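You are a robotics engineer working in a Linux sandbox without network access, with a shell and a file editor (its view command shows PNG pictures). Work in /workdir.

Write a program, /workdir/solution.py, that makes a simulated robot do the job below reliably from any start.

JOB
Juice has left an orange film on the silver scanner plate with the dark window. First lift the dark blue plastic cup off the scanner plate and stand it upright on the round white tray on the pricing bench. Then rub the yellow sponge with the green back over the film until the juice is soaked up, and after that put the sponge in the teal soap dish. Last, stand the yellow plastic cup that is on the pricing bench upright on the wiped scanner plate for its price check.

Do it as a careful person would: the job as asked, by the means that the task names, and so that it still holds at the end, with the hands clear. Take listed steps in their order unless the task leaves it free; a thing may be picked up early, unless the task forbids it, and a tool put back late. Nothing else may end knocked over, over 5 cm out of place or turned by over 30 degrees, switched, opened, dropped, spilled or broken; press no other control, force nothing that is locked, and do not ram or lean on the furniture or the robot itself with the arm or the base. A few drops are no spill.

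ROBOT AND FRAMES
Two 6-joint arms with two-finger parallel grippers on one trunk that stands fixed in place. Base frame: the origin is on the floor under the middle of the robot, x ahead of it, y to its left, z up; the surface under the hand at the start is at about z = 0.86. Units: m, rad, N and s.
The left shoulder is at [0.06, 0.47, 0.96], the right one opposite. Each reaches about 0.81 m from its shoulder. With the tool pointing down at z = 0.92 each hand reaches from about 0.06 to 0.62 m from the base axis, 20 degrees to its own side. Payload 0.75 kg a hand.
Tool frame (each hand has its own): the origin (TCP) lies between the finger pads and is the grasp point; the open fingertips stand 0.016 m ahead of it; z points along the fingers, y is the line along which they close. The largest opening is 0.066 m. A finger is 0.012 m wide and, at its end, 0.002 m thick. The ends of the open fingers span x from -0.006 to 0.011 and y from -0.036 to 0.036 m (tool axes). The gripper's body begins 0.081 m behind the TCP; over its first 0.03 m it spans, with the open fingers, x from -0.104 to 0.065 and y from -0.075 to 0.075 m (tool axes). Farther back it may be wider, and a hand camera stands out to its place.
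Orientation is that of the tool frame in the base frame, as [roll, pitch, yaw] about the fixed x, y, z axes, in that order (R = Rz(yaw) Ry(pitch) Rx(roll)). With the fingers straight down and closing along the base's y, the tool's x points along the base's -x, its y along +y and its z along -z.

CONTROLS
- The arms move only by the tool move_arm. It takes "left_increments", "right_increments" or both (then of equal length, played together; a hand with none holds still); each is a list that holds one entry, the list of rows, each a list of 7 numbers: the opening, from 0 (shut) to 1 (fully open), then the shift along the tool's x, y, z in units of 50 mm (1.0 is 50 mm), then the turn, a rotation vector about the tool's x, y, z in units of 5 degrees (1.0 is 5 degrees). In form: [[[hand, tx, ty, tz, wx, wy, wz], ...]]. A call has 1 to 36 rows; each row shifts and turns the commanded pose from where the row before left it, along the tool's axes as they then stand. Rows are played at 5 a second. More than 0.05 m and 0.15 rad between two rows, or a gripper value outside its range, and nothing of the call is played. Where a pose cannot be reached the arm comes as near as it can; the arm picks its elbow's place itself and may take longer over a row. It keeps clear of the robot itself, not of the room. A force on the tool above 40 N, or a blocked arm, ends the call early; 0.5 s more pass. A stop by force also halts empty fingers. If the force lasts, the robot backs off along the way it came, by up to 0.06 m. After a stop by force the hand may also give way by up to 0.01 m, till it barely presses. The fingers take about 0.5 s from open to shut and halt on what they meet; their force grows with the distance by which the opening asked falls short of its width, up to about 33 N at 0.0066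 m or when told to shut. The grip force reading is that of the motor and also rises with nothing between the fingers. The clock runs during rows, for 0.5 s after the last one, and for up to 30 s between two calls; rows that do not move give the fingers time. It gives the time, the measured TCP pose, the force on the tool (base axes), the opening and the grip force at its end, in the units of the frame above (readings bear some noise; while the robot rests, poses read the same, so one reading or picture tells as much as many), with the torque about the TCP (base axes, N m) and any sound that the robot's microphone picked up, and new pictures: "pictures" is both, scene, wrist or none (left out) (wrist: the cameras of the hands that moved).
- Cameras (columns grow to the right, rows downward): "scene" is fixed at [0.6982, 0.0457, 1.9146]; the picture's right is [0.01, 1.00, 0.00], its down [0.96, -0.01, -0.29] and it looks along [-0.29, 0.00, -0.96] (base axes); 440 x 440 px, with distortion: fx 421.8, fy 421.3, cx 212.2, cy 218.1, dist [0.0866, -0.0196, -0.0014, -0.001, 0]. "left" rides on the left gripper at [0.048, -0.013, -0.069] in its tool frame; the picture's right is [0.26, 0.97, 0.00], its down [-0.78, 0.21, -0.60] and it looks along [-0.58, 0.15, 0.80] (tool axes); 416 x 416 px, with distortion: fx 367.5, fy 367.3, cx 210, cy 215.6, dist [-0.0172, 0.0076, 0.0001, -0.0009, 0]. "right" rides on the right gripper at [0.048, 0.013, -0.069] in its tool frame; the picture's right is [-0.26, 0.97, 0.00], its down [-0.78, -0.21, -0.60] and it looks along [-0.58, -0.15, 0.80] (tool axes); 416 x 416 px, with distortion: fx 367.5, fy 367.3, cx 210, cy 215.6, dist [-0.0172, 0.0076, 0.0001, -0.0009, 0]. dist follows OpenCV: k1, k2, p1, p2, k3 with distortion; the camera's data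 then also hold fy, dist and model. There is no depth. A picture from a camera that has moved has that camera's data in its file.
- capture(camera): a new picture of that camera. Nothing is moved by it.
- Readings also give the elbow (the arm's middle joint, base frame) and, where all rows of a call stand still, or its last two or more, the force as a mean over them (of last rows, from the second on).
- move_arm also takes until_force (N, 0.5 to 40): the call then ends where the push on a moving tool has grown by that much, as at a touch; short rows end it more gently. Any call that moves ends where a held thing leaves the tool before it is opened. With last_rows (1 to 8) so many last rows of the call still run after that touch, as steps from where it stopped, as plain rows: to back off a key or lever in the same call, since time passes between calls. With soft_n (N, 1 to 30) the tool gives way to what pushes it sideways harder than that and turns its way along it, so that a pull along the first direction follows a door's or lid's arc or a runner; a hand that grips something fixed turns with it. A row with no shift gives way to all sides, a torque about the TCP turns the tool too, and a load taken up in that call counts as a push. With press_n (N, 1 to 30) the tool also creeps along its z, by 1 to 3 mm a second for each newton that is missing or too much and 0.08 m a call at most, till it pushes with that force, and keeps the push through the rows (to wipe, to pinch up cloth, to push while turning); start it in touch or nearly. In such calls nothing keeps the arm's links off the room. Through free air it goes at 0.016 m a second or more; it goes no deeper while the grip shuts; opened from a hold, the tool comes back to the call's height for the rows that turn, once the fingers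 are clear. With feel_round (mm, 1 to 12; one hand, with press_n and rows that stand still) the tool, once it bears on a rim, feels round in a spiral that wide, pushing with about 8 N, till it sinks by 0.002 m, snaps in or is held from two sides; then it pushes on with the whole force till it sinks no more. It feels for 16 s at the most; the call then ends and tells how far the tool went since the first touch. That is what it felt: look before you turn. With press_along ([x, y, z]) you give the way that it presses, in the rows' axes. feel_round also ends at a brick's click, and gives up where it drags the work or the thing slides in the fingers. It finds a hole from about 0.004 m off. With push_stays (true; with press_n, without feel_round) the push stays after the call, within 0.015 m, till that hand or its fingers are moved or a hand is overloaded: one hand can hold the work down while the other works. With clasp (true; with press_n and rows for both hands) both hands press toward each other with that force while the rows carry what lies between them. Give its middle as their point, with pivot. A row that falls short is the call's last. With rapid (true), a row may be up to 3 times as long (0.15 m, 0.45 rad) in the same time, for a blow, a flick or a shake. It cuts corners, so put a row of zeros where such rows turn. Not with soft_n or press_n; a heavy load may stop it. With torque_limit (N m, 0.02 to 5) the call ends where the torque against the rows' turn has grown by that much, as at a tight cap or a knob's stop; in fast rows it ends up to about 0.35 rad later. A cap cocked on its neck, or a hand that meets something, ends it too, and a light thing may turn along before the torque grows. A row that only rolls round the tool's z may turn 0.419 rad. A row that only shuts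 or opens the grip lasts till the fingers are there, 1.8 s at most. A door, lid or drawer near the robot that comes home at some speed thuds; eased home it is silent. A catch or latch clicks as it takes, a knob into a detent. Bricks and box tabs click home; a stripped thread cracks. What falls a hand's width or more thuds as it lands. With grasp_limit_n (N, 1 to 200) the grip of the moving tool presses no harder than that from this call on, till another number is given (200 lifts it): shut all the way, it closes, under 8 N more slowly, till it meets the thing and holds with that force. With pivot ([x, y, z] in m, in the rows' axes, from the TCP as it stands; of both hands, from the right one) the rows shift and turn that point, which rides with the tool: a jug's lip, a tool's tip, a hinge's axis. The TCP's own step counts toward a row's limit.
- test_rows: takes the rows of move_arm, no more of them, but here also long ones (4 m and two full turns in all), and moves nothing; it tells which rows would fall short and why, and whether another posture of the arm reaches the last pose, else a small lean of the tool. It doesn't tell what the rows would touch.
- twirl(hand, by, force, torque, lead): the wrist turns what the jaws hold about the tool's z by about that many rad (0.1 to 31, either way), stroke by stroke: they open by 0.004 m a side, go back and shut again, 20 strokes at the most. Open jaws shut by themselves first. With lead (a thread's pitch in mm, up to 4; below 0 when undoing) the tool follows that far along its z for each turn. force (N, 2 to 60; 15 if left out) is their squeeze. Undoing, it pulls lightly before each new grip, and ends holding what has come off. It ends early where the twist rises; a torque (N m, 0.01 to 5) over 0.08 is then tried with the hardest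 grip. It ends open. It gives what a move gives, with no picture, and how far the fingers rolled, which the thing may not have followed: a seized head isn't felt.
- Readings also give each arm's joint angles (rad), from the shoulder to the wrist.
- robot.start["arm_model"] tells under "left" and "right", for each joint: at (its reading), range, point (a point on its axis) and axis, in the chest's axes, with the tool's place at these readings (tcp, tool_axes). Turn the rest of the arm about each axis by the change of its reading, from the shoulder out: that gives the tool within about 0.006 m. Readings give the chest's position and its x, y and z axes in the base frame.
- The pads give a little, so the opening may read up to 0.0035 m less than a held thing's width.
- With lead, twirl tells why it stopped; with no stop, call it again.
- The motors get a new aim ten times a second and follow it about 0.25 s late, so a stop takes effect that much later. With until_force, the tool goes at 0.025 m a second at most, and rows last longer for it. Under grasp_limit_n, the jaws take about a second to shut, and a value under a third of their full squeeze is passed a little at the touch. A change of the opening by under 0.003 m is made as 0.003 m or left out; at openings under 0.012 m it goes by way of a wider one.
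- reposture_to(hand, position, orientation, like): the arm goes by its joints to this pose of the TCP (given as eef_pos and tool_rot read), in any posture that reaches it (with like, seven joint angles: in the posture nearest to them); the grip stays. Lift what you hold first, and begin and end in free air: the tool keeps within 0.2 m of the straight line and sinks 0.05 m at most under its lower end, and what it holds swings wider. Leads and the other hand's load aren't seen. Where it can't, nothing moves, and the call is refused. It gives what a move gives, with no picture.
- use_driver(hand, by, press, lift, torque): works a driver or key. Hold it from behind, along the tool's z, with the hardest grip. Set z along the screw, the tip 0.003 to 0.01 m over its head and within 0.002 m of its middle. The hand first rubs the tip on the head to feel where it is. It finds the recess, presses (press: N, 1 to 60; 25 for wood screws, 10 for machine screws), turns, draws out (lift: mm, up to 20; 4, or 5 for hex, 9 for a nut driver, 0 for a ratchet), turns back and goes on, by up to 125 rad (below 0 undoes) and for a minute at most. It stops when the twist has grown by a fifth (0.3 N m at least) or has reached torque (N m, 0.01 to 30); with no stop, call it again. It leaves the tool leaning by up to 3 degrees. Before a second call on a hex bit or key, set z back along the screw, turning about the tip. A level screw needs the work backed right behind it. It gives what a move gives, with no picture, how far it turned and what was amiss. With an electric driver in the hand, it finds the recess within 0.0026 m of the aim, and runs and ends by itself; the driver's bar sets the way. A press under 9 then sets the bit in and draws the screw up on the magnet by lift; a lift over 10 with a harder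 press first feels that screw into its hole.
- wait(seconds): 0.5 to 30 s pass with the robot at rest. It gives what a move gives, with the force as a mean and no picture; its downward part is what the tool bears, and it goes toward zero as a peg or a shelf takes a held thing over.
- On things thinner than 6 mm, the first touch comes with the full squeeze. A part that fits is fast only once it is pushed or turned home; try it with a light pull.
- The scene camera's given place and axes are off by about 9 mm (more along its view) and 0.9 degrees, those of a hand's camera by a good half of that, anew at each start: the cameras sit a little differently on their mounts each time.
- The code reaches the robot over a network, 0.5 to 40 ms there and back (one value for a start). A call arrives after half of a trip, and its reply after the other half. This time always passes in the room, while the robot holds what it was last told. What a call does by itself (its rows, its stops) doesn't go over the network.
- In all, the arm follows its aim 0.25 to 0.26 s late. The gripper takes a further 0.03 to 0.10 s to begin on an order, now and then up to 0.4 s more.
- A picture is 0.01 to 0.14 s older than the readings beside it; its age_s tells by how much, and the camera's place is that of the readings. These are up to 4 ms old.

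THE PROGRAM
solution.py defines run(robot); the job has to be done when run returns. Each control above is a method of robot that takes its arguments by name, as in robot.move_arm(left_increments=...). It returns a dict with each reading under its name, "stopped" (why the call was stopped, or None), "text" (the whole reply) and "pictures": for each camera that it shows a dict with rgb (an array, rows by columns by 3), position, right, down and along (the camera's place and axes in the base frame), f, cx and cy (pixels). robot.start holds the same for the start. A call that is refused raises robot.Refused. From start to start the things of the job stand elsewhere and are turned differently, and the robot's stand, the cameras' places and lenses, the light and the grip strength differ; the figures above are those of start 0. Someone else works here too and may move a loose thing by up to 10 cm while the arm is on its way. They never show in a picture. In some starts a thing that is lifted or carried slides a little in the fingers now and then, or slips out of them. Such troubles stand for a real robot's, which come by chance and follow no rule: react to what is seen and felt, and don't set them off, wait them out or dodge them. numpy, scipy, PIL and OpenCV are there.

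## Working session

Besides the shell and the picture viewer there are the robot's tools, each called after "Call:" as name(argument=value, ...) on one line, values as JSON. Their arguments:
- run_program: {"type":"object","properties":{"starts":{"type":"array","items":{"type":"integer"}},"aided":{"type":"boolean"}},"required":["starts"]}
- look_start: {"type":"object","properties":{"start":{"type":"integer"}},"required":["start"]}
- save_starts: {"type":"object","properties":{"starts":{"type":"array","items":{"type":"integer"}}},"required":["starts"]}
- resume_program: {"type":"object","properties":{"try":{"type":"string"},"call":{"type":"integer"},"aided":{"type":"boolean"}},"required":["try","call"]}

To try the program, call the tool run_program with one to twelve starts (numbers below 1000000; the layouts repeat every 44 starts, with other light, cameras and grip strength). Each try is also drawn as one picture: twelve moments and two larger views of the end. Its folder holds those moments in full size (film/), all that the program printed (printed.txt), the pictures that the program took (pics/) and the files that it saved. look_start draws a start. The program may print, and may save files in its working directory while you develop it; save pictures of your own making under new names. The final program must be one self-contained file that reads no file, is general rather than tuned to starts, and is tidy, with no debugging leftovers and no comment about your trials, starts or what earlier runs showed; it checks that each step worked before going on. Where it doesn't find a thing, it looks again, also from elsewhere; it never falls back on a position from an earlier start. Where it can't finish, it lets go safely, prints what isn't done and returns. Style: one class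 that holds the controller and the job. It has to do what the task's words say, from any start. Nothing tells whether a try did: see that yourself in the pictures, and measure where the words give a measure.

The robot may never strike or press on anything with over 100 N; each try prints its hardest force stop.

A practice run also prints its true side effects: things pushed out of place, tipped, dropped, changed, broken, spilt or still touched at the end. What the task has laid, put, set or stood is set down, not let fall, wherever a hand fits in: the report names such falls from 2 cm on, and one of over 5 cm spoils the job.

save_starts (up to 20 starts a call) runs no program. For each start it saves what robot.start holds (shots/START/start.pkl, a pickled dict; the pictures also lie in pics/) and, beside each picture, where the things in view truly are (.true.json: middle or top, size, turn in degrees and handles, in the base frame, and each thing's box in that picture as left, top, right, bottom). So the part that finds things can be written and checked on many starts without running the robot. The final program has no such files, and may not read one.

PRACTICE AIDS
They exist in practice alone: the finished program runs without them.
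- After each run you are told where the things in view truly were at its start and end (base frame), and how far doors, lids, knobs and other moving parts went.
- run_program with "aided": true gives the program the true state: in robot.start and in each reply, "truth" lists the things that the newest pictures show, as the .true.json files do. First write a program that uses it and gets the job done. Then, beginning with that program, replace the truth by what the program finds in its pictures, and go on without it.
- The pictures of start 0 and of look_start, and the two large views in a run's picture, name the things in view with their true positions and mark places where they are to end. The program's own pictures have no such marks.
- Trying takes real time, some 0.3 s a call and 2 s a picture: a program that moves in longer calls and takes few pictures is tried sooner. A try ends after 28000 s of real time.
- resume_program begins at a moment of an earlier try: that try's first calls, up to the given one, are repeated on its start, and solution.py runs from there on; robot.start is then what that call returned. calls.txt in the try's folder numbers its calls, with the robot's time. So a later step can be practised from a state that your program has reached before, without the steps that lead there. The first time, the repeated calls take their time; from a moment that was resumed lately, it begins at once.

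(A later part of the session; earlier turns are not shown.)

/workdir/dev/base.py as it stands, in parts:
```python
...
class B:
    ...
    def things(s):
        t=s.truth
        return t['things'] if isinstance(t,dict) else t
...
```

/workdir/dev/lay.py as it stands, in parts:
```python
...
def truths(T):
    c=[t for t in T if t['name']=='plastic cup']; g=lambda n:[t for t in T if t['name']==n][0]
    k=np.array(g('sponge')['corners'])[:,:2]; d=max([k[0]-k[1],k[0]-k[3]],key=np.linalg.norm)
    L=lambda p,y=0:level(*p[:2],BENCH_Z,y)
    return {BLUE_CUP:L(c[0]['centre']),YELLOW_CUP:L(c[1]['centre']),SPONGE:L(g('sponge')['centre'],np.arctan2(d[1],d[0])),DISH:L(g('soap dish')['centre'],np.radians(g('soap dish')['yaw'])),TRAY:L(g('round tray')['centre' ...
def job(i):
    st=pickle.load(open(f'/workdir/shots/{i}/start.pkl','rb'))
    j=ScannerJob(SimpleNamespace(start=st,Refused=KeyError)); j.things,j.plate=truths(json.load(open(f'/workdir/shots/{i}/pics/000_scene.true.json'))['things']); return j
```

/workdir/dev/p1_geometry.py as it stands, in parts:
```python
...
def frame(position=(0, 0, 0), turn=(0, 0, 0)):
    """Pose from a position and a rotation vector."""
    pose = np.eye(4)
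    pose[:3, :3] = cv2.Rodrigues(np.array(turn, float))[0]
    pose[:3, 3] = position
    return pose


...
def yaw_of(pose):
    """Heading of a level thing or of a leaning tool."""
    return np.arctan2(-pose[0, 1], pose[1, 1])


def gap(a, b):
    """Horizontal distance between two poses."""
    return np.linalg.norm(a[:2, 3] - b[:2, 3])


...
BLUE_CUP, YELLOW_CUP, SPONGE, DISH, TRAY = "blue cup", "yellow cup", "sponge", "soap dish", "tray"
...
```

```bash
cd /workdir; sed -n 331,800p dev/p4_job.py; cat dev/p5_debug.py
```

```text
        for slant, inset in product(np.radians(np.arange(-60, 61, 15)), (0.01, 0.02, 0.03, 0.038)):
            axes = middle @ about_z(bearing(arm, middle) + slant)
            local = apply(np.linalg.inv(axes) @ self.plate, self.film)
            (near, right, _), (far, left, _) = local.min(axis=0), local.max(axis=0)
            rows = np.linspace(min(near + 0.01, far - inset), far - inset, 3)
            poses = [axes @ frame((x, y, 0)) for x in rows
                     for y in (right - 0.005, left + 0.005, right - 0.005)]
            cost = slant ** 2 + (inset / 0.025) ** 3
            if cost < best[0]:
                cost += self.cost(arm, [pose @ hold for pose in poses], SPONGE)
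                best = min(best, (cost, poses), key=lambda choice: choice[0])
        return best

    def plan_grasp(self, name):
        """The arm, the hold and the thing's pose for the grasp that serves the step best."""
        plans = []
        for arm in self.arms:
            rests = self.rest_places(arm, name)
            for tilt, hold in holds_for(name):
                cost, pick = self.cheapest(arm, name, hold, [((tilt / 0.6) ** 3, self.things[name])])
                if cost == np.inf:
                    continue
                onward = self.cheapest(arm, name, hold, self.goal_places(arm, name) + rests)[0]
                if name == SPONGE and len(self.film):
                    onward = min(onward + self.strokes(arm, hold)[0],
                                 2 * DETOUR + self.cheapest(arm, name, hold, rests)[0])
                plans.append((cost + onward, arm, hold, pick))
                dbg('cand', plans[-1][0], name, arm.side, np.degrees(tilt), cost, onward)
        cost, *plan = min(plans, key=lambda plan: plan[0], default=(np.inf,))
        if cost == np.inf:
            raise RuntimeError(f"no hand can take the {name}")
        return plan

    # ------------------------------------------------------------ handling

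    def carrier(self):
        return next((arm for arm in self.arms if arm.load), None)

    def check_load(self, arm):
        if not self.holds(arm):
            raise RuntimeError(f"the {arm.load.name} is not in the hand")

    def reach_round_sponge(self, arm, sponge, hold):
        ways = [[sponge @ pose for pose in straddle(hold, side)] for side in (1, -1)]
        above, beside, *onward = min(ways, key=lambda way: self.cost(arm, way, SPONGE))
        self.slide(arm, above, beside, step=0.007)
        self.settle(arm, 0.004, 0.003)
        dbg('look', self.look(arm) and 0)
        self.slide(arm, *onward, step=0.006)
        self.settle(arm, 0.004, 0.003)
        view = self.look(arm)
        tips = project(view, apply(self.tool(arm), FINGERTIP[1] * np.array([(1, 1, 1), (1, -1, 1)])))
        if sample(grown(view.masks[SPONGE], 2), tips, outside=0).min() < 0.5:
            raise RuntimeError("a finger has not come down beside the sponge")

    def pick(self, name):
        """Grasp a thing and lift it a little; gives the arm that has it."""
        arm, hold, pose = self.plan_grasp(name)
        for other in self.arms:
            if other is not arm:
                self.park(other)
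        arm.opening = 1.0
        self.travel(arm, pose @ frame((-0.045, 0, 0.07)) @ hold)
        pose = self.sight(arm, name, pose)
        arm.opening = GRIPS[name].opening
        self.slide(arm, raised(pose @ hold, HOVER))
        self.settle(arm, 0.004, 0.005)
        pose = self.sight(arm, name, pose)
        if name == SPONGE:
            self.reach_round_sponge(arm, pose, hold)
        else:
            self.slide(arm, pose @ hold, step=0.008)
            self.settle(arm, 0.003, 0.003)
            dbg('look', self.look(arm) and 0)
        arm.load = SimpleNamespace(name=name, hold=hold)
        self.set_opening(arm, 0.0, grasp_limit_n=GRIPS[name].force)
        self.slide(arm, raised(self.aimed(arm), 0.03))
        self.check_load(arm)
        return arm

    def stand_aside(self, arm, target):
        """Carry the load to where the arm hides least of what is round a target."""
        name, hold = arm.load.name, arm.load.hold
        pixels = project(self.overview, apply(target, np.vstack([ring(0.05, 0), ring(0.12, 0)])))
        choices = []
        for _, spot in self.rest_places(arm, name):
            pose = raised(spot @ about_z(bearing(arm, spot)) @ hold, HOVER)
            hidden = arm_mask(self.overview, arm, inverse(arm, pose)[0], FULL_OPENING, whole=True)
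            choices.append((self.cost(arm, [pose], name) + 10 * sample(hidden, pixels, outside=0).mean()
                            + 5 * abs(pose[1, 3] - arm.shoulder[1]), pose))
        cost, pose = min(choices, key=lambda choice: choice[0], default=(np.inf, None))
        if cost == np.inf:
            raise RuntimeError("there is no room to stand aside")
        self.travel(arm, pose)

    def bring(self, arm):
        """Carry the load over its place, following a tray or dish that is moved; gives the place."""
        name, hold = arm.load.name, arm.load.hold
        host = HOSTS.get(name)
        for _ in range(4):
            places = self.goal_places(arm, name) + self.rest_places(arm, name)
            cost, place = self.cheapest(arm, name, hold, places)
            if place is None:
                raise RuntimeError(f"no place for the {name} is in reach")
            self.travel(arm, raised(place @ hold, HOVER))
            self.settle(arm, GRIPS[name].leeway, 2 * GRIPS[name].leeway)
            self.check_load(arm)
            if host is None or cost >= DETOUR:
                return place
            expected = self.things[host]
            seen = find_thing(self.look(), host, expected)
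            if seen is not None and gap(seen, expected) < 0.008:
                return place
            self.stand_aside(arm, expected)
            self.note(host, find_thing(self.look(), host))
            if gap(self.things[host], expected) < 0.004:
                host = None
        raise RuntimeError(f"the {host} does not stay in its place")

    def set_down(self, arm, place):
        """Lower the load until it bears on its place, let go and draw the hand up."""
        grip = GRIPS[arm.load.name]
        for depth in (0.005, 0.011, 0.017):
            self.slide(arm, raised(place @ arm.load.hold, -depth), step=0.006)
            if self.tool(arm)[2, 3] - self.aimed(arm)[2, 3] > 0.005:
                break
        dbg('look', self.look(arm) and 0)
        self.relax(arm)
        self.things[arm.load.name], arm.load = place, None
        self.set_opening(arm, grip.opening)
        self.slide(arm, raised(self.aimed(arm), 0.055), step=0.008)
        dbg('look', self.look(arm) and 0)
        arm.opening = 1.0

    def put_away(self, name):
        self.need(name, HOSTS.get(name, name))
        arm = self.carrier() or self.pick(name)
        self.set_down(arm, self.bring(arm))

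    def wipe(self):
        """Rub the sponge over the film once, then see what is left of it."""
        self.need(SPONGE, DISH)
        if self.film is None:
            self.inspect_plate(self.nearest_arm(self.plate), (0,))
            if len(self.film) == 0:
                self.film = None
                raise RuntimeError("the juice film was not found")
        arm = self.carrier() or self.pick(SPONGE)
        hold = arm.load.hold
        _, poses = self.strokes(arm, hold)
        if poses is None:
            _, place = self.cheapest(arm, SPONGE, hold, self.rest_places(arm, SPONGE))
            self.travel(arm, raised(place @ hold, HOVER))
            self.set_down(arm, place)
            return
        self.travel(arm, raised(poses[0] @ hold, 0.025))
        self.check_load(arm)
        self.slide(arm, *(raised(pose @ hold, -RUB_DEPTH) for pose in poses))
        self.slide(arm, raised(poses[-1] @ hold, 0.03))
        self.check_load(arm)
        self.stand_aside(arm, self.plate)
        other, = (each for each in self.arms if each is not arm)
        self.inspect_plate(other, -np.sign(other.shoulder[1]) * np.array([0.7, 0.3]))
        self.park(other)

    # ------------------------------------------------------------ the job

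    def undone(self):
        """The steps that remain by what was last seen, each with its words."""
        held = self.carrier() and self.carrier().load.name
        things = self.others(held)
        steps = []
        if not ({BLUE_CUP, TRAY} <= set(things) and gap(things[BLUE_CUP], things[TRAY]) < 0.085):
            steps.append(("the blue cup is not on the tray", lambda: self.put_away(BLUE_CUP)))
        if self.film is None or len(self.film):
            steps.append(("the juice is not wiped up", self.wipe))
        if not ({SPONGE, DISH} <= set(things) and gap(things[SPONGE], things[DISH]) < 0.015):
            steps.append(("the sponge is not in the soap dish", lambda: self.put_away(SPONGE)))
        if not (YELLOW_CUP in things and self.on_plate(things[YELLOW_CUP], CUP_RADIUS)):
            steps.append(("the yellow cup is not on the plate", lambda: self.put_away(YELLOW_CUP)))
        return steps

    def recover(self):
        """Free an empty hand and lift it clear; a hand that still has its load keeps it."""
        for arm in self.arms:
            if arm.load and not self.holds(arm):
                self.set_opening(arm, GRIPS[arm.load.name].opening)
                arm.load = None
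            if not arm.load and self.aimed(arm)[2, 3] < TRAVEL_Z - 0.01:
                self.slide(arm, at_height(self.aimed(arm), TRAVEL_Z))
                arm.opening = 1.0

    def run(self):
        self.calibrate()
        for _ in range(9):
            try:
                self.recover()
                if not self.carrier():
                    self.survey()
                steps = self.undone()
                if not steps:
                    dbg('DONE')
                    return
                dbg('STEP', steps[0][0])
                steps[0][1]()
            except (RuntimeError, self.robot.Refused) as trouble:
                dbg('TROUBLE', str(trouble))
                if 'not found' in str(trouble): break
        print("Not done:", "; ".join(words for words, _ in self.undone()))


def run(robot):
    ScannerJob(robot).run()


import pickle as _pk, traceback as _tb
_L=[]; _V=[]; _S={'n':0,'t':0,'truth':[],'cand':[]}
def _f(a):
    if isinstance(a,np.ndarray) and a.shape==(4,4): return '(%.0f %.0f %.0f y%.0f)'%(*(a[:3,3]*1e3),np.degrees(yaw_of(a)))
    if isinstance(a,np.ndarray): return str(np.round(a,3).tolist())
    if isinstance(a,dict): return ' '.join(k[:2]+_f(v) for k,v in a.items())
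    if isinstance(a,(list,tuple)): return '['+' '.join(_f(x) for x in a)+']'
    if isinstance(a,(float,np.floating)): return '%.3g'%a
    return str(a)
def _truth():
    o=[]
    for t in _S['truth']:
        if t['name'] in('plastic cup','round tray','soap dish','sponge'):
            o.append('%s(%.0f %.0f %.0f %s)'%(t['name'][:2],*(np.array(t['centre'])*1e3),'top%.0f'%(t['top_z']*1e3) if 'top_z' in t else 't%s'%t.get('tilt')))
    old=_S.get('old',[]); _S['old']=o
    return ' '.join(x for x in o if x not in old)
def dbg(tag,*a):
    if tag=='cand': _S['cand'].append(a); return
    if _S['cand']: _L.append('      plan '+_f(min(_S['cand'],key=lambda c:c[0]))); _S['cand']=[]
    if tag in('follow','settle','open'):
        j,arm,n=a; T=j.tool(arm); A=j.aimed(arm); e=apply(about_z(-yaw_of(A)),T[:3,3]-A[:3,3])*1e3
        s='%s %s %s e[%.1f %.1f %.1f] r%.1f F%s w%.1f/%.0f'%(arm.side[0],n,_f(T),*e,np.degrees(np.linalg.norm(turn_of(np.linalg.inv(A)@T))),_f([round(x) for x in j.reading[arm.side+'_ft_force']]),j.width(arm)*1e3,j.reading[arm.side+'_finger_force'])
    elif tag=='view':
        _V.append(dict(cam=a[0],pose=a[1].pose,robot=np.packbits(a[1].robot),pic=a[2],truth=_S['truth'],call=_S['n'],bench=_S['job'].bench_colours[a[0]],plate=_S['job'].plate,tools={m.side:_S['job'].tool(m) for m in _S['job'].arms},things=dict(_S['job'].things)))
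        s='#%d %s %s'%(len(_V)-1,a[0],_truth())
    else: s=' '.join(_f(x) for x in a)
    _L.append('%d %.0fs %s %s'%(_S['n'],_S['t'],tag,s))
class _R:
    def __init__(s,r): s.r=r; s.start=r.start; s.Refused=r.Refused; _S['truth']=r.start.get('truth',[])
    def __getattr__(s,n):
        def f(**k):
            _S['n']+=1; o=getattr(s.r,n)(**k); _S['t']=o.get('clock',_S['t']); _S['truth']=o.get('truth') or _S['truth']
            x=[l for l in o['text'].split('\n') if not l.startswith(('left_','right_','chest','clock')) and 'joints allow' not in l]
            if n!='capture' and (x or o['stopped']): dbg('TEXT',(o['stopped'] or str(x))[:110])
            if n=='capture' and 'cap' not in _S: _S['cap']=1; dbg('keys',list(o)[:6])
            return o
        return f
_P=[]; _play=ScannerJob.play
def _logplay(s,arm,commands,**k):
    q=s.read_joints(arm); ok=False
    try: _play(s,arm,commands,**k); ok=True
    finally: _P.append((_S['n'],arm.side,np.array(commands),q,s.read_joints(arm),ok,arm.load and arm.load.name))
ScannerJob.play=_logplay
def run(robot):
    try:
        _S['job']=ScannerJob(_R(robot)); _S['job'].run()
    except Exception as e:
        _L.append(_tb.format_exc()[-700:]); print('CRASH',repr(e))
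    finally:
        open('log.txt','w').write('\n'.join(_L)+'\n'); _pk.dump(_V,open('views.pkl','wb')); _pk.dump(_P,open('moves.pkl','wb'))
```

```bash
cd /workdir; ls runs | tail -20; cat dev/sum.py dev/show.py dev/vw.py dev/lay.py dev/mont.py
```

```text
007_start1
007_start2
007_start3
007_start5
007_start6
008_start1
008_start3
008_start5
008_start6
009_start1
009_start14
009_start6
010_start0
010_start10
010_start11
010_start4
010_start6
010_start7
010_start8
010_start9
import sys,glob,re
for d in sorted(glob.glob(f'/workdir/runs/{sys.argv[1]}_*'),key=lambda d:int(d.split('start')[1])):
    L=open(d+'/log.txt').read().split('\n'); o=[]
    for i,l in enumerate(L):
        w=l.split(' ',3)
        if len(w)<3: continue
        if w[2]=='TROUBLE': o.append(f'{w[0]}:'+re.sub(r'stopped in row \d+ \(\w+ hand\): |; the commanded.*','',w[3])[:60])
        elif w[2]=='TEXT' and 'stopped in' not in l: o.append(f'{w[0]}:'+w[3][:50])
        elif w[2]=='film': o.append('film'+w[3].split(']')[0]+']')
        elif w[2]=='DONE': o.append('DONE')
        elif w[2]=='NOTE': o.append(f'{w[0]}:'+w[3])
    print(d.split('start')[1],'|',' ; '.join(o))
"""usage: show.py RUN out.png cols size idx...  (views by number from views.pkl; robot mask outlined)"""
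import sys,pickle,cv2,numpy as np
run,out,cols,sz=sys.argv[1],sys.argv[2],int(sys.argv[3]),int(sys.argv[4]); T=[]; C={}
for a in sys.argv[5:]:
    r,i=a.split(':') if ':' in a else (run,a)
    if r not in C: C[r]=pickle.load(open(f'runs/{r}/views.pkl','rb'))
    v=C[r][int(i)]; im=v['pic']['rgb'][...,::-1].copy()
    m=np.unpackbits(v['robot'])[:im.shape[0]*im.shape[1]].reshape(im.shape[:2])
    cv2.drawContours(im,cv2.findContours(m,cv2.RETR_LIST,1)[0],-1,(0,0,255),1)
    im=cv2.resize(im,(sz,sz),interpolation=cv2.INTER_AREA); cv2.putText(im,a,(3,14),0,.5,(255,0,255),1); T.append(im)
while len(T)%cols: T.append(T[0]*0)
cv2.imwrite(out,np.vstack([np.hstack(T[i:i+cols]) for i in range(0,len(T),cols)]))
exec(open('/workdir/dev/lay.py').read())
import glob,re
_C={}
def V(run):
    if run not in _C: _C[run]=pickle.load(open(f'/workdir/runs/{run}/views.pkl','rb'))
    return _C[run]
def view(run,i):
    d=V(run)[i]; v=make_view(d['pic'],d['pose'],d['bench']); v.robot=np.unpackbits(d['robot'])[:v.value.size].reshape(v.value.shape)>0; v.d=d; return v
def before(run,pat):
    """view numbers that precede log lines matching pat"""
    o=[];k=None
    for l in open(f'/workdir/runs/{run}/log.txt'):
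        m=re.search(r'view #(\d+)',l)
        if m: k=int(m[1])
        if re.search(pat,l): o.append(k)
    return o
def sheet(ims,out,cols,sz):
    T=[]
    for t,im in ims:
        im=cv2.resize(np.ascontiguousarray(im[...,::-1]),(sz,sz),interpolation=cv2.INTER_AREA); cv2.putText(im,str(t),(3,14),0,.45,(255,0,255),1); T.append(im)
    while len(T)%cols: T.append(T[0]*0)
    cv2.imwrite(out,np.vstack([np.hstack(T[i:i+cols]) for i in range(0,len(T),cols)]))
def outl(im,m,c):
    im=im.copy(); cv2.drawContours(im,cv2.findContours(m.astype(np.uint8),cv2.RETR_LIST,1)[0],-1,c,1); return im
import pickle,json,time,sys
exec(''.join(open('/workdir/dev/'+f).read() for f in ('p1_geometry.py','p2_vision.py','p3_arm.py','p4_job.py')))
CAND=[]
def dbg(*a):
    if a[0]=='cand': CAND.append(a[1:])
np.set_printoptions(precision=2,suppress=True,linewidth=200)
def truths(T):
    c=[t for t in T if t['name']=='plastic cup']; g=lambda n:[t for t in T if t['name']==n][0]
    k=np.array(g('sponge')['corners'])[:,:2]; d=max([k[0]-k[1],k[0]-k[3]],key=np.linalg.norm)
    L=lambda p,y=0:level(*p[:2],BENCH_Z,y)
    return {BLUE_CUP:L(c[0]['centre']),YELLOW_CUP:L(c[1]['centre']),SPONGE:L(g('sponge')['centre'],np.arctan2(d[1],d[0])),DISH:L(g('soap dish')['centre'],np.radians(g('soap dish')['yaw'])),TRAY:L(g('round tray')['centre'])},level(*g('scanner plate')['top'])
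def job(i):
    st=pickle.load(open(f'/workdir/shots/{i}/start.pkl','rb'))
    j=ScannerJob(SimpleNamespace(start=st,Refused=KeyError)); j.things,j.plate=truths(json.load(open(f'/workdir/shots/{i}/pics/000_scene.true.json'))['things']); return j
import sys
from PIL import Image, ImageDraw
out=sys.argv[1]; cols=int(sys.argv[2]); sz=int(sys.argv[3]); fs=sys.argv[4:]
im=Image.new('RGB',(sz*cols,sz*((len(fs)+cols-1)//cols)))
for i,f in enumerate(fs):
    a=Image.open(f).convert('RGB').resize((sz,sz),Image.LANCZOS); ImageDraw.Draw(a).text((3,3),f.replace('runs/','').replace('/pics',''),fill=(255,0,255))
    im.paste(a,(sz*(i%cols),sz*(i//cols)))
im.save(out)
```

```bash
cd /workdir; python3 dev/sum.py 010; d=$(ls -d runs/*010*0 | head -1); echo $d; grep -n -A28 'sponge is not in the soap' $d/log.txt | head -45 | cut -c1-170
```

```text
0 | film[562 881] ; film[0 0 0] ; 112:the sponge was not found
4 | film[121 775] ; film[0 0 0] ; DONE
6 | 34:the blue cup is no longer where it was ; film[669 782] ; film[0 0 0] ; 118:the yellow cup is no longer where it was ; 125:the yellow cup is no longer where it was ; 132:the yellow cup is no longer where it was ; 139:the yellow cup is no longer where it was ; 146:the yellow cup is no longer where it was
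7 | 38:the blue cup is no longer where it was ; 42:no hand can take the blue cup ; 43:no hand can take the blue cup ; 44:no hand can take the blue cup ; 45:no hand can take the blue cup ; 46:no hand can take the blue cup ; 47:no hand can take the blue cup ; 48:no hand can take the blue cup ; 49:no hand can take the blue cup
8 | film[601 774] ; film[0 0 0] ; DONE
9 | film[586 755] ; film[0 0 0] ; DONE
10 | film[540 775] ; film[0 0 0] ; DONE
11 | film[888 895] ; film[0 0 0] ; 112:the sponge was not found
runs/010_start0
114:98 247s STEP the sponge is not in the soap dish
115-99 254s follow l 31 (319 337 945 y22) e[2.6 -1.5 -2.3] r0.3 F[11 -10 -2] w48.5/5
116-100 254s view #34 left sp(319 336 932 top950)
117-100 254s holds 0.982 (321 338 915 y22)
118-101 254s view #35 scene 
119-101 254s find soap dish [0.95] (315 341 860 y21)
120-102 256s follow l 9 (319 338 898 y22) e[3.0 -1.5 0.9] r0.5 F[1 -2 9] w48.5/5
121-103 257s follow l 1 (320 337 893 y22) e[3.7 -2.0 2.4] r0.7 F[2 -1 11] w48.8/6
122-104 258s follow l 1 (321 337 890 y22) e[4.5 -3.1 4.8] r1.0 F[-2 -1 17] w49.0/7
123-105 258s view #36 left sp(320 336 885 top905)
124-105 258s look 0
125-107 260s open l 1.0 (323 338 890 y22) e[2.1 0.6 0.3] r0.3 F[-8 6 2] w63.5/0
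126-108 262s follow l 7 (323 337 940 y21) e[1.7 -0.2 -4.6] r0.7 F[2 -1 -14] w63.7/0
127-109 262s view #37 left sp(319 334 939 top958) so(316 334 922 t1)
128-109 262s look 0
129-110 265s follow l 9 (323 336 1046 y22) e[1.1 -0.9 -4.2] r0.8 F[2 -1 -12] w63.7/0
130-111 272s follow l 35 (224 674 1070 y52) e[1.9 -1.2 -0.3] r0.1 F[-6 -8 -11] w63.7/0
131-112 272s view #38 scene sp(226 670 1070 top1102) so(220 663 1056 t25)
132-112 272s find soap dish [] None
133-112 272s find blue cup [0.88] (342 -167 860 y-4)
134-112 272s find yellow cup [0.96] (583 360 860 y-6)
135-112 272s find sponge [0.22 0.21 0.2 0.05 0.04 0.06] (520 -320 860 y-1)
136-112 272s survey tr(336 -184 860 y-0) bl(344 -166 866 y-4) ye(583 360 860 y-6)
137:112 272s STEP the sponge is not in the soap dish
138-112 272s TROUBLE the sponge was not found
```

```bash
cd /workdir; for s in 11 4 8 9 10; do echo == $s; grep -A16 'sponge is not in the soap' runs/010_start$s/log.txt | head -16 | grep -v 'look 0\|holds\|find\|STEP' | cut -c1-150; done; python3 - <<'E'
import pickle
V=pickle.load(open('/workdir/runs/010_start11/views.pkl','rb'))
for v in V[-5:]:
    for t in v['truth']:
        if t['name'] in('sponge','soap dish'): print(v['call'],{k:t[k] for k in t if k not in('box','corners')})
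E
```

```text
== 11
99 257s follow l 42 (400 431 948 y-78) e[-1.4 -1.4 1.2] r0.5 F[-12 -4 -3] w45.1/4
100 257s view #34 left sp(402 426 931 top948)
101 257s view #35 scene 
102 259s follow l 9 (401 431 900 y-78) e[-1.1 -0.0 3.6] r0.5 F[2 1 9] w45.5/6
103 260s follow l 2 (402 430 895 y-78) e[-0.4 0.5 4.4] r0.6 F[1 0 12] w45.8/6
104 261s follow l 1 (403 430 893 y-78) e[0.5 2.0 7.7] r1.1 F[1 1 18] w45.8/7
105 261s view #36 left sp(404 426 885 top906)
107 263s open l 1.0 (403 430 894 y-78) e[-0.5 -0.5 1.8] r0.2 F[2 1 -2] w65.5/0
108 265s follow l 7 (400 431 947 y-78) e[-1.8 -3.3 -1.0] r0.3 F[-1 -1 -10] w65.8/0
109 265s view #37 left sp(402 422 940 top963) so(404 420 872 t0)
110 268s follow l 9 (402 431 1048 y-78) e[-1.3 -1.4 -1.9] r0.5 F[0 1 -10] w65.8/0
== 4
103 262s follow l 60 (305 210 946 y78) e[-0.3 -0.1 -1.0] r0.3 F[1 0 5] w47.1/5
104 262s view #34 left sp(309 209 933 top951)
105 262s view #35 scene 
106 264s follow l 9 (304 210 896 y77) e[-0.8 1.1 -0.8] r0.4 F[1 -1 8] w47.2/6
107 265s follow l 1 (304 210 892 y77) e[-0.1 0.8 1.5] r0.3 F[1 -2 11] w47.5/6
108 266s follow l 1 (305 210 889 y77) e[0.0 -0.0 3.7] r0.5 F[-1 -2 15] w47.7/7
109 266s view #36 left sp(309 208 885 top902)
111 268s open l 1.0 (304 211 889 y77) e[0.1 0.5 0.8] r0.2 F[-6 10 -2] w64.4/0
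112 270s follow l 7 (305 208 942 y77) e[-2.1 -0.2 -1.9] r0.4 F[1 -1 -9] w65.7/0
113 270s view #37 left sp(310 212 891 top912) so(309 209 872 t0)
114 273s follow l 9 (303 209 1049 y77) e[-1.5 1.5 -1.3] r0.5 F[1 -2 -8] w65.7/0
== 8
101 260s follow l 41 (334 291 947 y-117) e[-0.9 -0.1 0.6] r0.2 F[5 -3 -4] w41.8/6
102 260s view #34 left sp(331 289 932 top950)
103 260s view #35 scene 
104 262s follow l 9 (336 290 898 y-116) e[-0.8 2.3 1.6] r0.2 F[2 1 9] w42.2/7
105 263s follow l 1 (336 290 895 y-116) e[-0.4 2.6 3.8] r0.3 F[3 1 12] w42.5/8
106 264s follow l 2 (337 289 891 y-116) e[-0.3 3.1 6.4] r0.5 F[1 3 18] w43.1/9
107 264s view #36 left sp(333 288 885 top902)
109 267s open l 1.0 (337 289 893 y-116) e[0.0 0.7 1.8] r0.6 F[-2 1 -1] w65.6/0
110 269s follow l 7 (339 289 946 y-116) e[-0.7 1.9 0.1] r0.3 F[-1 0 -9] w65.6/0
111 269s view #37 left sp(332 284 890 top913) so(334 286 872 t0)
112 271s follow l 9 (338 289 1052 y-116) e[-0.3 1.1 2.0] r0.3 F[0 -1 -8] w65.6/0
== 9
97 246s follow l 29 (363 285 942 y-80) e[-1.7 -0.1 -4.9] r0.5 F[12 -5 -2] w46.7/5
98 246s view #34 left sp(362 282 929 top946)
99 246s view #35 scene 
100 248s follow l 9 (364 284 897 y-80) e[0.1 0.5 0.5] r0.3 F[3 0 9] w46.7/6
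101 250s follow l 2 (365 283 893 y-80) e[1.1 1.3 1.9] r0.5 F[0 0 13] w47.0/6
102 250s follow l 1 (366 282 890 y-80) e[1.8 1.9 5.2] r1.0 F[0 1 17] w47.3/7
103 250s view #36 left sp(363 281 885 top902)
105 253s open l 1.0 (366 282 891 y-80) e[0.8 0.3 0.6] r0.5 F[5 -1 2] w65.8/0
106 255s follow l 7 (366 283 942 y-80) e[-1.0 0.5 -2.7] r0.5 F[1 -1 -10] w66.0/0
107 255s view #37 left sp(363 281 891 top912) so(363 279 872 t0)
108 257s follow l 9 (367 283 1046 y-80) e[-0.7 0.7 -4.0] r0.3 F[2 0 -9] w66.0/0
== 10
100 251s follow l 20 (388 291 944 y-49) e[1.3 1.3 -2.8] r0.5 F[13 -7 -3] w47.4/5
101 251s view #34 left sp(384 289 931 top949)
102 251s view #35 scene 
103 253s follow l 9 (389 291 897 y-49) e[1.8 2.3 0.1] r0.4 F[2 1 8] w47.5/5
104 254s follow l 2 (391 291 893 y-49) e[3.0 3.0 1.8] r0.7 F[1 1 10] w47.9/6
105 255s follow l 1 (391 291 890 y-49) e[3.4 3.0 4.9] r1.1 F[2 3 15] w48.1/7
106 255s view #36 left sp(386 289 885 top902)
108 257s open l 1.0 (393 289 892 y-49) e[2.4 0.2 2.1] r0.7 F[-5 2 3] w65.8/0
109 259s follow l 7 (392 291 942 y-49) e[-0.1 1.2 -3.1] r0.4 F[2 -1 -10] w65.8/0
110 259s view #37 left sp(387 290 891 top912) so(385 292 872 t0)
111 262s follow l 9 (393 290 1047 y-49) e[1.8 0.9 -3.3] r0.1 F[3 -2 -10] w65.8/0
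100 {'name': 'sponge', 'centre': [0.402, 0.426, 0.931], 'top_z': 0.948}
100 {'name': 'soap dish', 'centre': [0.402, 0.419, 0.872], 'size': [0.125, 0.09, 0.024], 'yaw': -78.0, 'tilt': 0, 'foot_top_z': [0.86, 0.884]}
101 {'name': 'sponge', 'centre': [0.402, 0.426, 0.931], 'top_z': 0.948}
101 {'name': 'soap dish', 'centre': [0.402, 0.419, 0.872], 'size': [0.125, 0.09, 0.024], 'yaw': -78.0, 'tilt': 0, 'foot_top_z': [0.86, 0.884]}
105 {'name': 'sponge', 'centre': [0.404, 0.426, 0.885], 'top_z': 0.906}
105 {'name': 'soap dish', 'centre': [0.402, 0.419, 0.872], 'size': [0.125, 0.09, 0.024], 'yaw': -78.0, 'tilt': 0, 'foot_top_z': [0.86, 0.884]}
109 {'name': 'sponge', 'centre': [0.402, 0.422, 0.94], 'top_z': 0.963}
109 {'name': 'soap dish', 'centre': [0.404, 0.42, 0.872], 'size': [0.125, 0.09, 0.024], 'yaw': -79.0, 'tilt': 0, 'foot_top_z': [0.86, 0.884]}
112 {'name': 'sponge', 'centre': [0.228, 0.675, 1.063], 'top_z': 1.103}
112 {'name': 'soap dish', 'centre': [0.404, 0.42, 0.872], 'size': [0.125, 0.09, 0.024], 'yaw': -79.0, 'tilt': 0, 'foot_top_z': [0.86, 0.884]}
```

```bash
cd /workdir; python3 dev/show.py x /tmp/a9.png 4 330 010_start4:34 010_start4:36 010_start4:37 010_start9:37 010_start11:34 010_start11:36 010_start11:37 010_start10:37; python3 - <<'E'
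import pickle,json
V=pickle.load(open('/workdir/runs/010_start4/views.pkl','rb'))
for i in (0,37,38):
    for t in V[i]['truth']:
        if t['name'] in('sponge',): print(V[i]['call'],{k:t[k] for k in t if k not in('box',)})
E
```

```text
5 {'name': 'sponge', 'centre': [0.327, 0.06, 0.876], 'corners': [[0.376, 0.083, 0.889], [0.324, 0.114, 0.863], [0.278, 0.037, 0.863], [0.33, 0.006, 0.877]], 'top_z': 0.892}
113 {'name': 'sponge', 'centre': [0.31, 0.212, 0.891], 'corners': [[0.345, 0.253, 0.881], [0.286, 0.261, 0.885], [0.275, 0.17, 0.9], [0.334, 0.162, 0.897]], 'top_z': 0.912}
117 {'name': 'sponge', 'centre': [0.31, 0.212, 0.891], 'corners': [[0.345, 0.253, 0.881], [0.286, 0.261, 0.885], [0.275, 0.17, 0.9], [0.334, 0.162, 0.897]], 'top_z': 0.912}
```

View /tmp/a9.png

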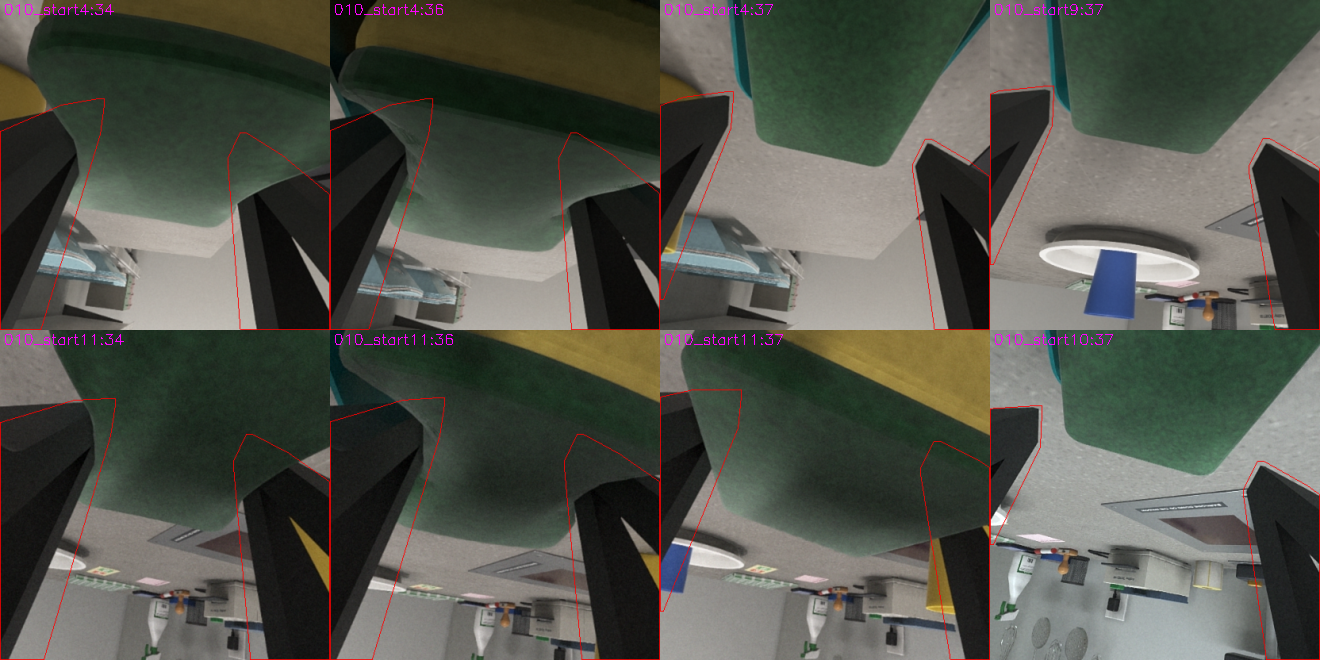

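```bash
cd /workdir; grep -n "TIP_POINTS" dev/p*.py; cat /tmp/r.py 2>/dev/null | head -40; python3 - <<'E'
exec(open('/workdir/dev/lay.py').read())
import glob,re
j=job(31); print(j.arms[0].lengths, j.arms[0].limits)
print({k:v[:2,3] for k,v in j.things.items()}, j.plate[:2,3], np.degrees(yaw_of(j.things[SPONGE])),np.degrees(yaw_of(j.things[DISH])))
# force reading against bend
R=[]
for d in glob.glob('runs/0*_start*'):
    try: L=open(d+'/log.txt').read().split('\n'); P={p[0]:p for p in pickle.load(open(d+'/moves.pkl','rb'))}
    except Exception: continue
    for l in L:
        m=re.match(r'(\d+) \d+s (follow|settle) .* F\[(\S+) (\S+) (\S+)\]',l)
        if m and int(m[1]) in P:
            q=P[int(m[1])][4]; R.append((np.degrees(q[2]-j.arms[0].crook),np.linalg.norm([float(m[i]) for i in (3,4,5)])))
R=np.array(R)
for a in range(10,60,4):
    s=R[(R[:,0]>=a)&(R[:,0]<a+4),1]
    if len(s): print(a,len(s),s.mean().round(),s.max().round())
E
```

```text
dev/p1_geometry.py:148:TIP_POINTS = np.array(list(product((0.01,), (-0.036, 0.036), (TIP_LEAD,))))
exec(open('dev/vw.py').read())
last=[None]
def dbg(*a): last[0]=a
ims=[]
for r in('008_start1','008_start3','008_start5','006_start0'):
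  for i in [k for k in before(r,'find soap')][-2:]+[before(r,'find soap')[0]]:
    v=view(r,i); o=f'{r} {i}'
    for n in(DISH,SPONGE):
        find_thing(v,n,v.d['things'].get(n)); T=[t for t in v.d['truth'] if t['name']==n][0]
        o+=f' {max(last[0][2],default=0)} '+(str(((last[0][3][:2,3]-T["centre"][:2])*1e3).round()) if last[0][3] is not None else '')
    print(o)
    if i>20:
      x,y=project(v,np.array(T['centre'])).astype(int); im=cv2.resize(v.d['pic']['rgb'][y-40:y+40,x-40:x+40],(240,240)); ims.append((i,outl(im,cv2.resize(v.masks[DISH][y-40:y+40,x-40:x+40].astype(np.uint8),(240,240),interpolation=0),(255,0,0))))
f=before('008_start6',' film ')[0]
for i in(f-1,f):
    v=view('008_start6',i); P=v.d['plate']; x,y=np.mgrid[-.14:.14:.001,-.14:.14:.001]
    px=project(v,apply(P,np.stack([x,y,0*x],-1))).astype(np.float32)
    im=cv2.remap(v.d['pic']['rgb'],px[...,0],px[...,1],1); c=find_film(v,P)[0]; m=np.zeros(x.shape,bool); m[tuple(((c[:,:2]+.14)*1000).astype(int).T)]=1
    ims.append((i,outl(im,grown(m,2),(0,255,0))))
sheet(ims,'/tmp/a7.png',5,240)
[0.31 0.3  0.2 ] [[-3.05  3.05]
 [-1.82  1.22]
 [ 0.03  3.11]
 [-3.05  3.05]
 [-1.83  2.2 ]
 [-3.05  3.05]]
{'blue cup': array([ 0.57, -0.01]), 'yellow cup': array([0.52, 0.18]), 'sponge': array([0.46, 0.08]), 'soap dish': array([0.42, 0.31]), 'tray': array([ 0.36, -0.21])} [0.66 0.05] -0.0 -177.0
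30 20 16.0 33.0
34 34 19.0 32.0
38 47 20.0 33.0
42 48 20.0 30.0
46 24 17.0 28.0
50 18 13.0 26.0
54 12 16.0 25.0
58 24 14.0 24.0
```

```bash
cd /workdir; python3 - <<'E'
exec(open('/workdir/dev/lay.py').read())
import glob,re
# moves made by the other person
for d in sorted(glob.glob('runs/0*_start*')):
    try: V=pickle.load(open(d+'/views.pkl','rb'))
    except Exception: continue
    L=open(d+'/log.txt').read()
    if 'no longer' not in L: continue
    S=[v for v in V if v['cam']=='scene']
    m=re.search(r'(\d+) \d+s TROUBLE the (.*) is no longer',L); n=int(m[1])
    a=[v for v in S if v['call']<=n][-1]; b=[v for v in S if v['call']>n]
    if not b: continue
    try:
        A,pl=truths(a['truth']); B,_=truths(b[0]['truth'])
    except Exception as e: print(d,'?',e); continue
    for k in A:
        if gap(A[k],B[k])>0.02: print(d,k,A[k][:2,3],'->',B[k][:2,3],'plate',pl[:2,3])
for i in range(40):
    try: j=job(i)
    except Exception: continue
    print(i,[round(min(gap(j.things[k],frame(a.shoulder)) for a in j.arms),2) for k in (BLUE_CUP,YELLOW_CUP)],(j.things[BLUE_CUP][:2,3]-j.plate[:2,3]),end='; ')
E
```

```text
Traceback (most recent call last):
  File "<stdin>", line 10, in <module>
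TypeError: 'NoneType' object is not subscriptable
```

```bash
cd /workdir; cat > dev/moves.py <<'E'
exec(open('/workdir/dev/lay.py').read())
import glob,re
for d in sorted(glob.glob(f'runs/{sys.argv[1]}_start*')):
    try: V=pickle.load(open(d+'/views.pkl','rb'))
    except Exception: continue
    L=open(d+'/log.txt').read()
    m=re.search(r'(\d+) \d+s TROUBLE the (.*) is no longer',L)
    if not m: continue
    S=[v for v in V if v['cam']=='scene']; n=int(m[1])
    a=[v for v in S if v['call']<=n][-1]; b=[v for v in S if v['call']>n]
    if not b: continue
    try: A,pl=truths(a['truth']); B,_=truths(b[0]['truth'])
    except Exception as e: print(d,'?',e); continue
    for k in A:
        if gap(A[k],B[k])>0.02: print(d,k,A[k][:2,3],'->',B[k][:2,3],'plate',pl[:2,3])
E
python3 dev/moves.py '0*'; python3 - <<'E'
exec(open('/workdir/dev/lay.py').read())
for i in range(40):
    try: j=job(i)
    except Exception: continue
    print(i,*[round(min(gap(j.things[k],frame(a.shoulder)) for a in j.arms)*100) for k in (BLUE_CUP,YELLOW_CUP)],end='; ')
E
```

```text
runs/008_start6 blue cup [ 0.58 -0.11] -> [ 0.62 -0.07] plate [ 0.66 -0.05]
runs/010_start6 blue cup [ 0.58 -0.11] -> [ 0.66 -0.1 ] plate [ 0.66 -0.05]
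runs/010_start7 blue cup [0.56 0.  ] -> [0.63 0.01] plate [0.66 0.05]
0 62 54; 1 67 53; 2 61 56; 3 60 52; 4 66 41; 5 63 67; 6 63 54; 7 68 50; 8 63 52; 9 63 53; 10 68 60; 11 63 57; 12 63 60; 13 63 50; 14 68 51; 15 63 50; 16 63 62; 17 63 51; 18 64 61; 19 66 57; 20 66 63; 21 63 61; 22 66 44; 23 62 54; 24 62 65; 25 63 61; 26 66 57; 27 67 53; 28 62 63; 29 62 49; 30 63 60; 31 68 54; 32 68 50; 33 61 50; 34 63 65; 35 68 56; 36 61 52; 37 69 59; 38 63 55; 39 62 63; 
```

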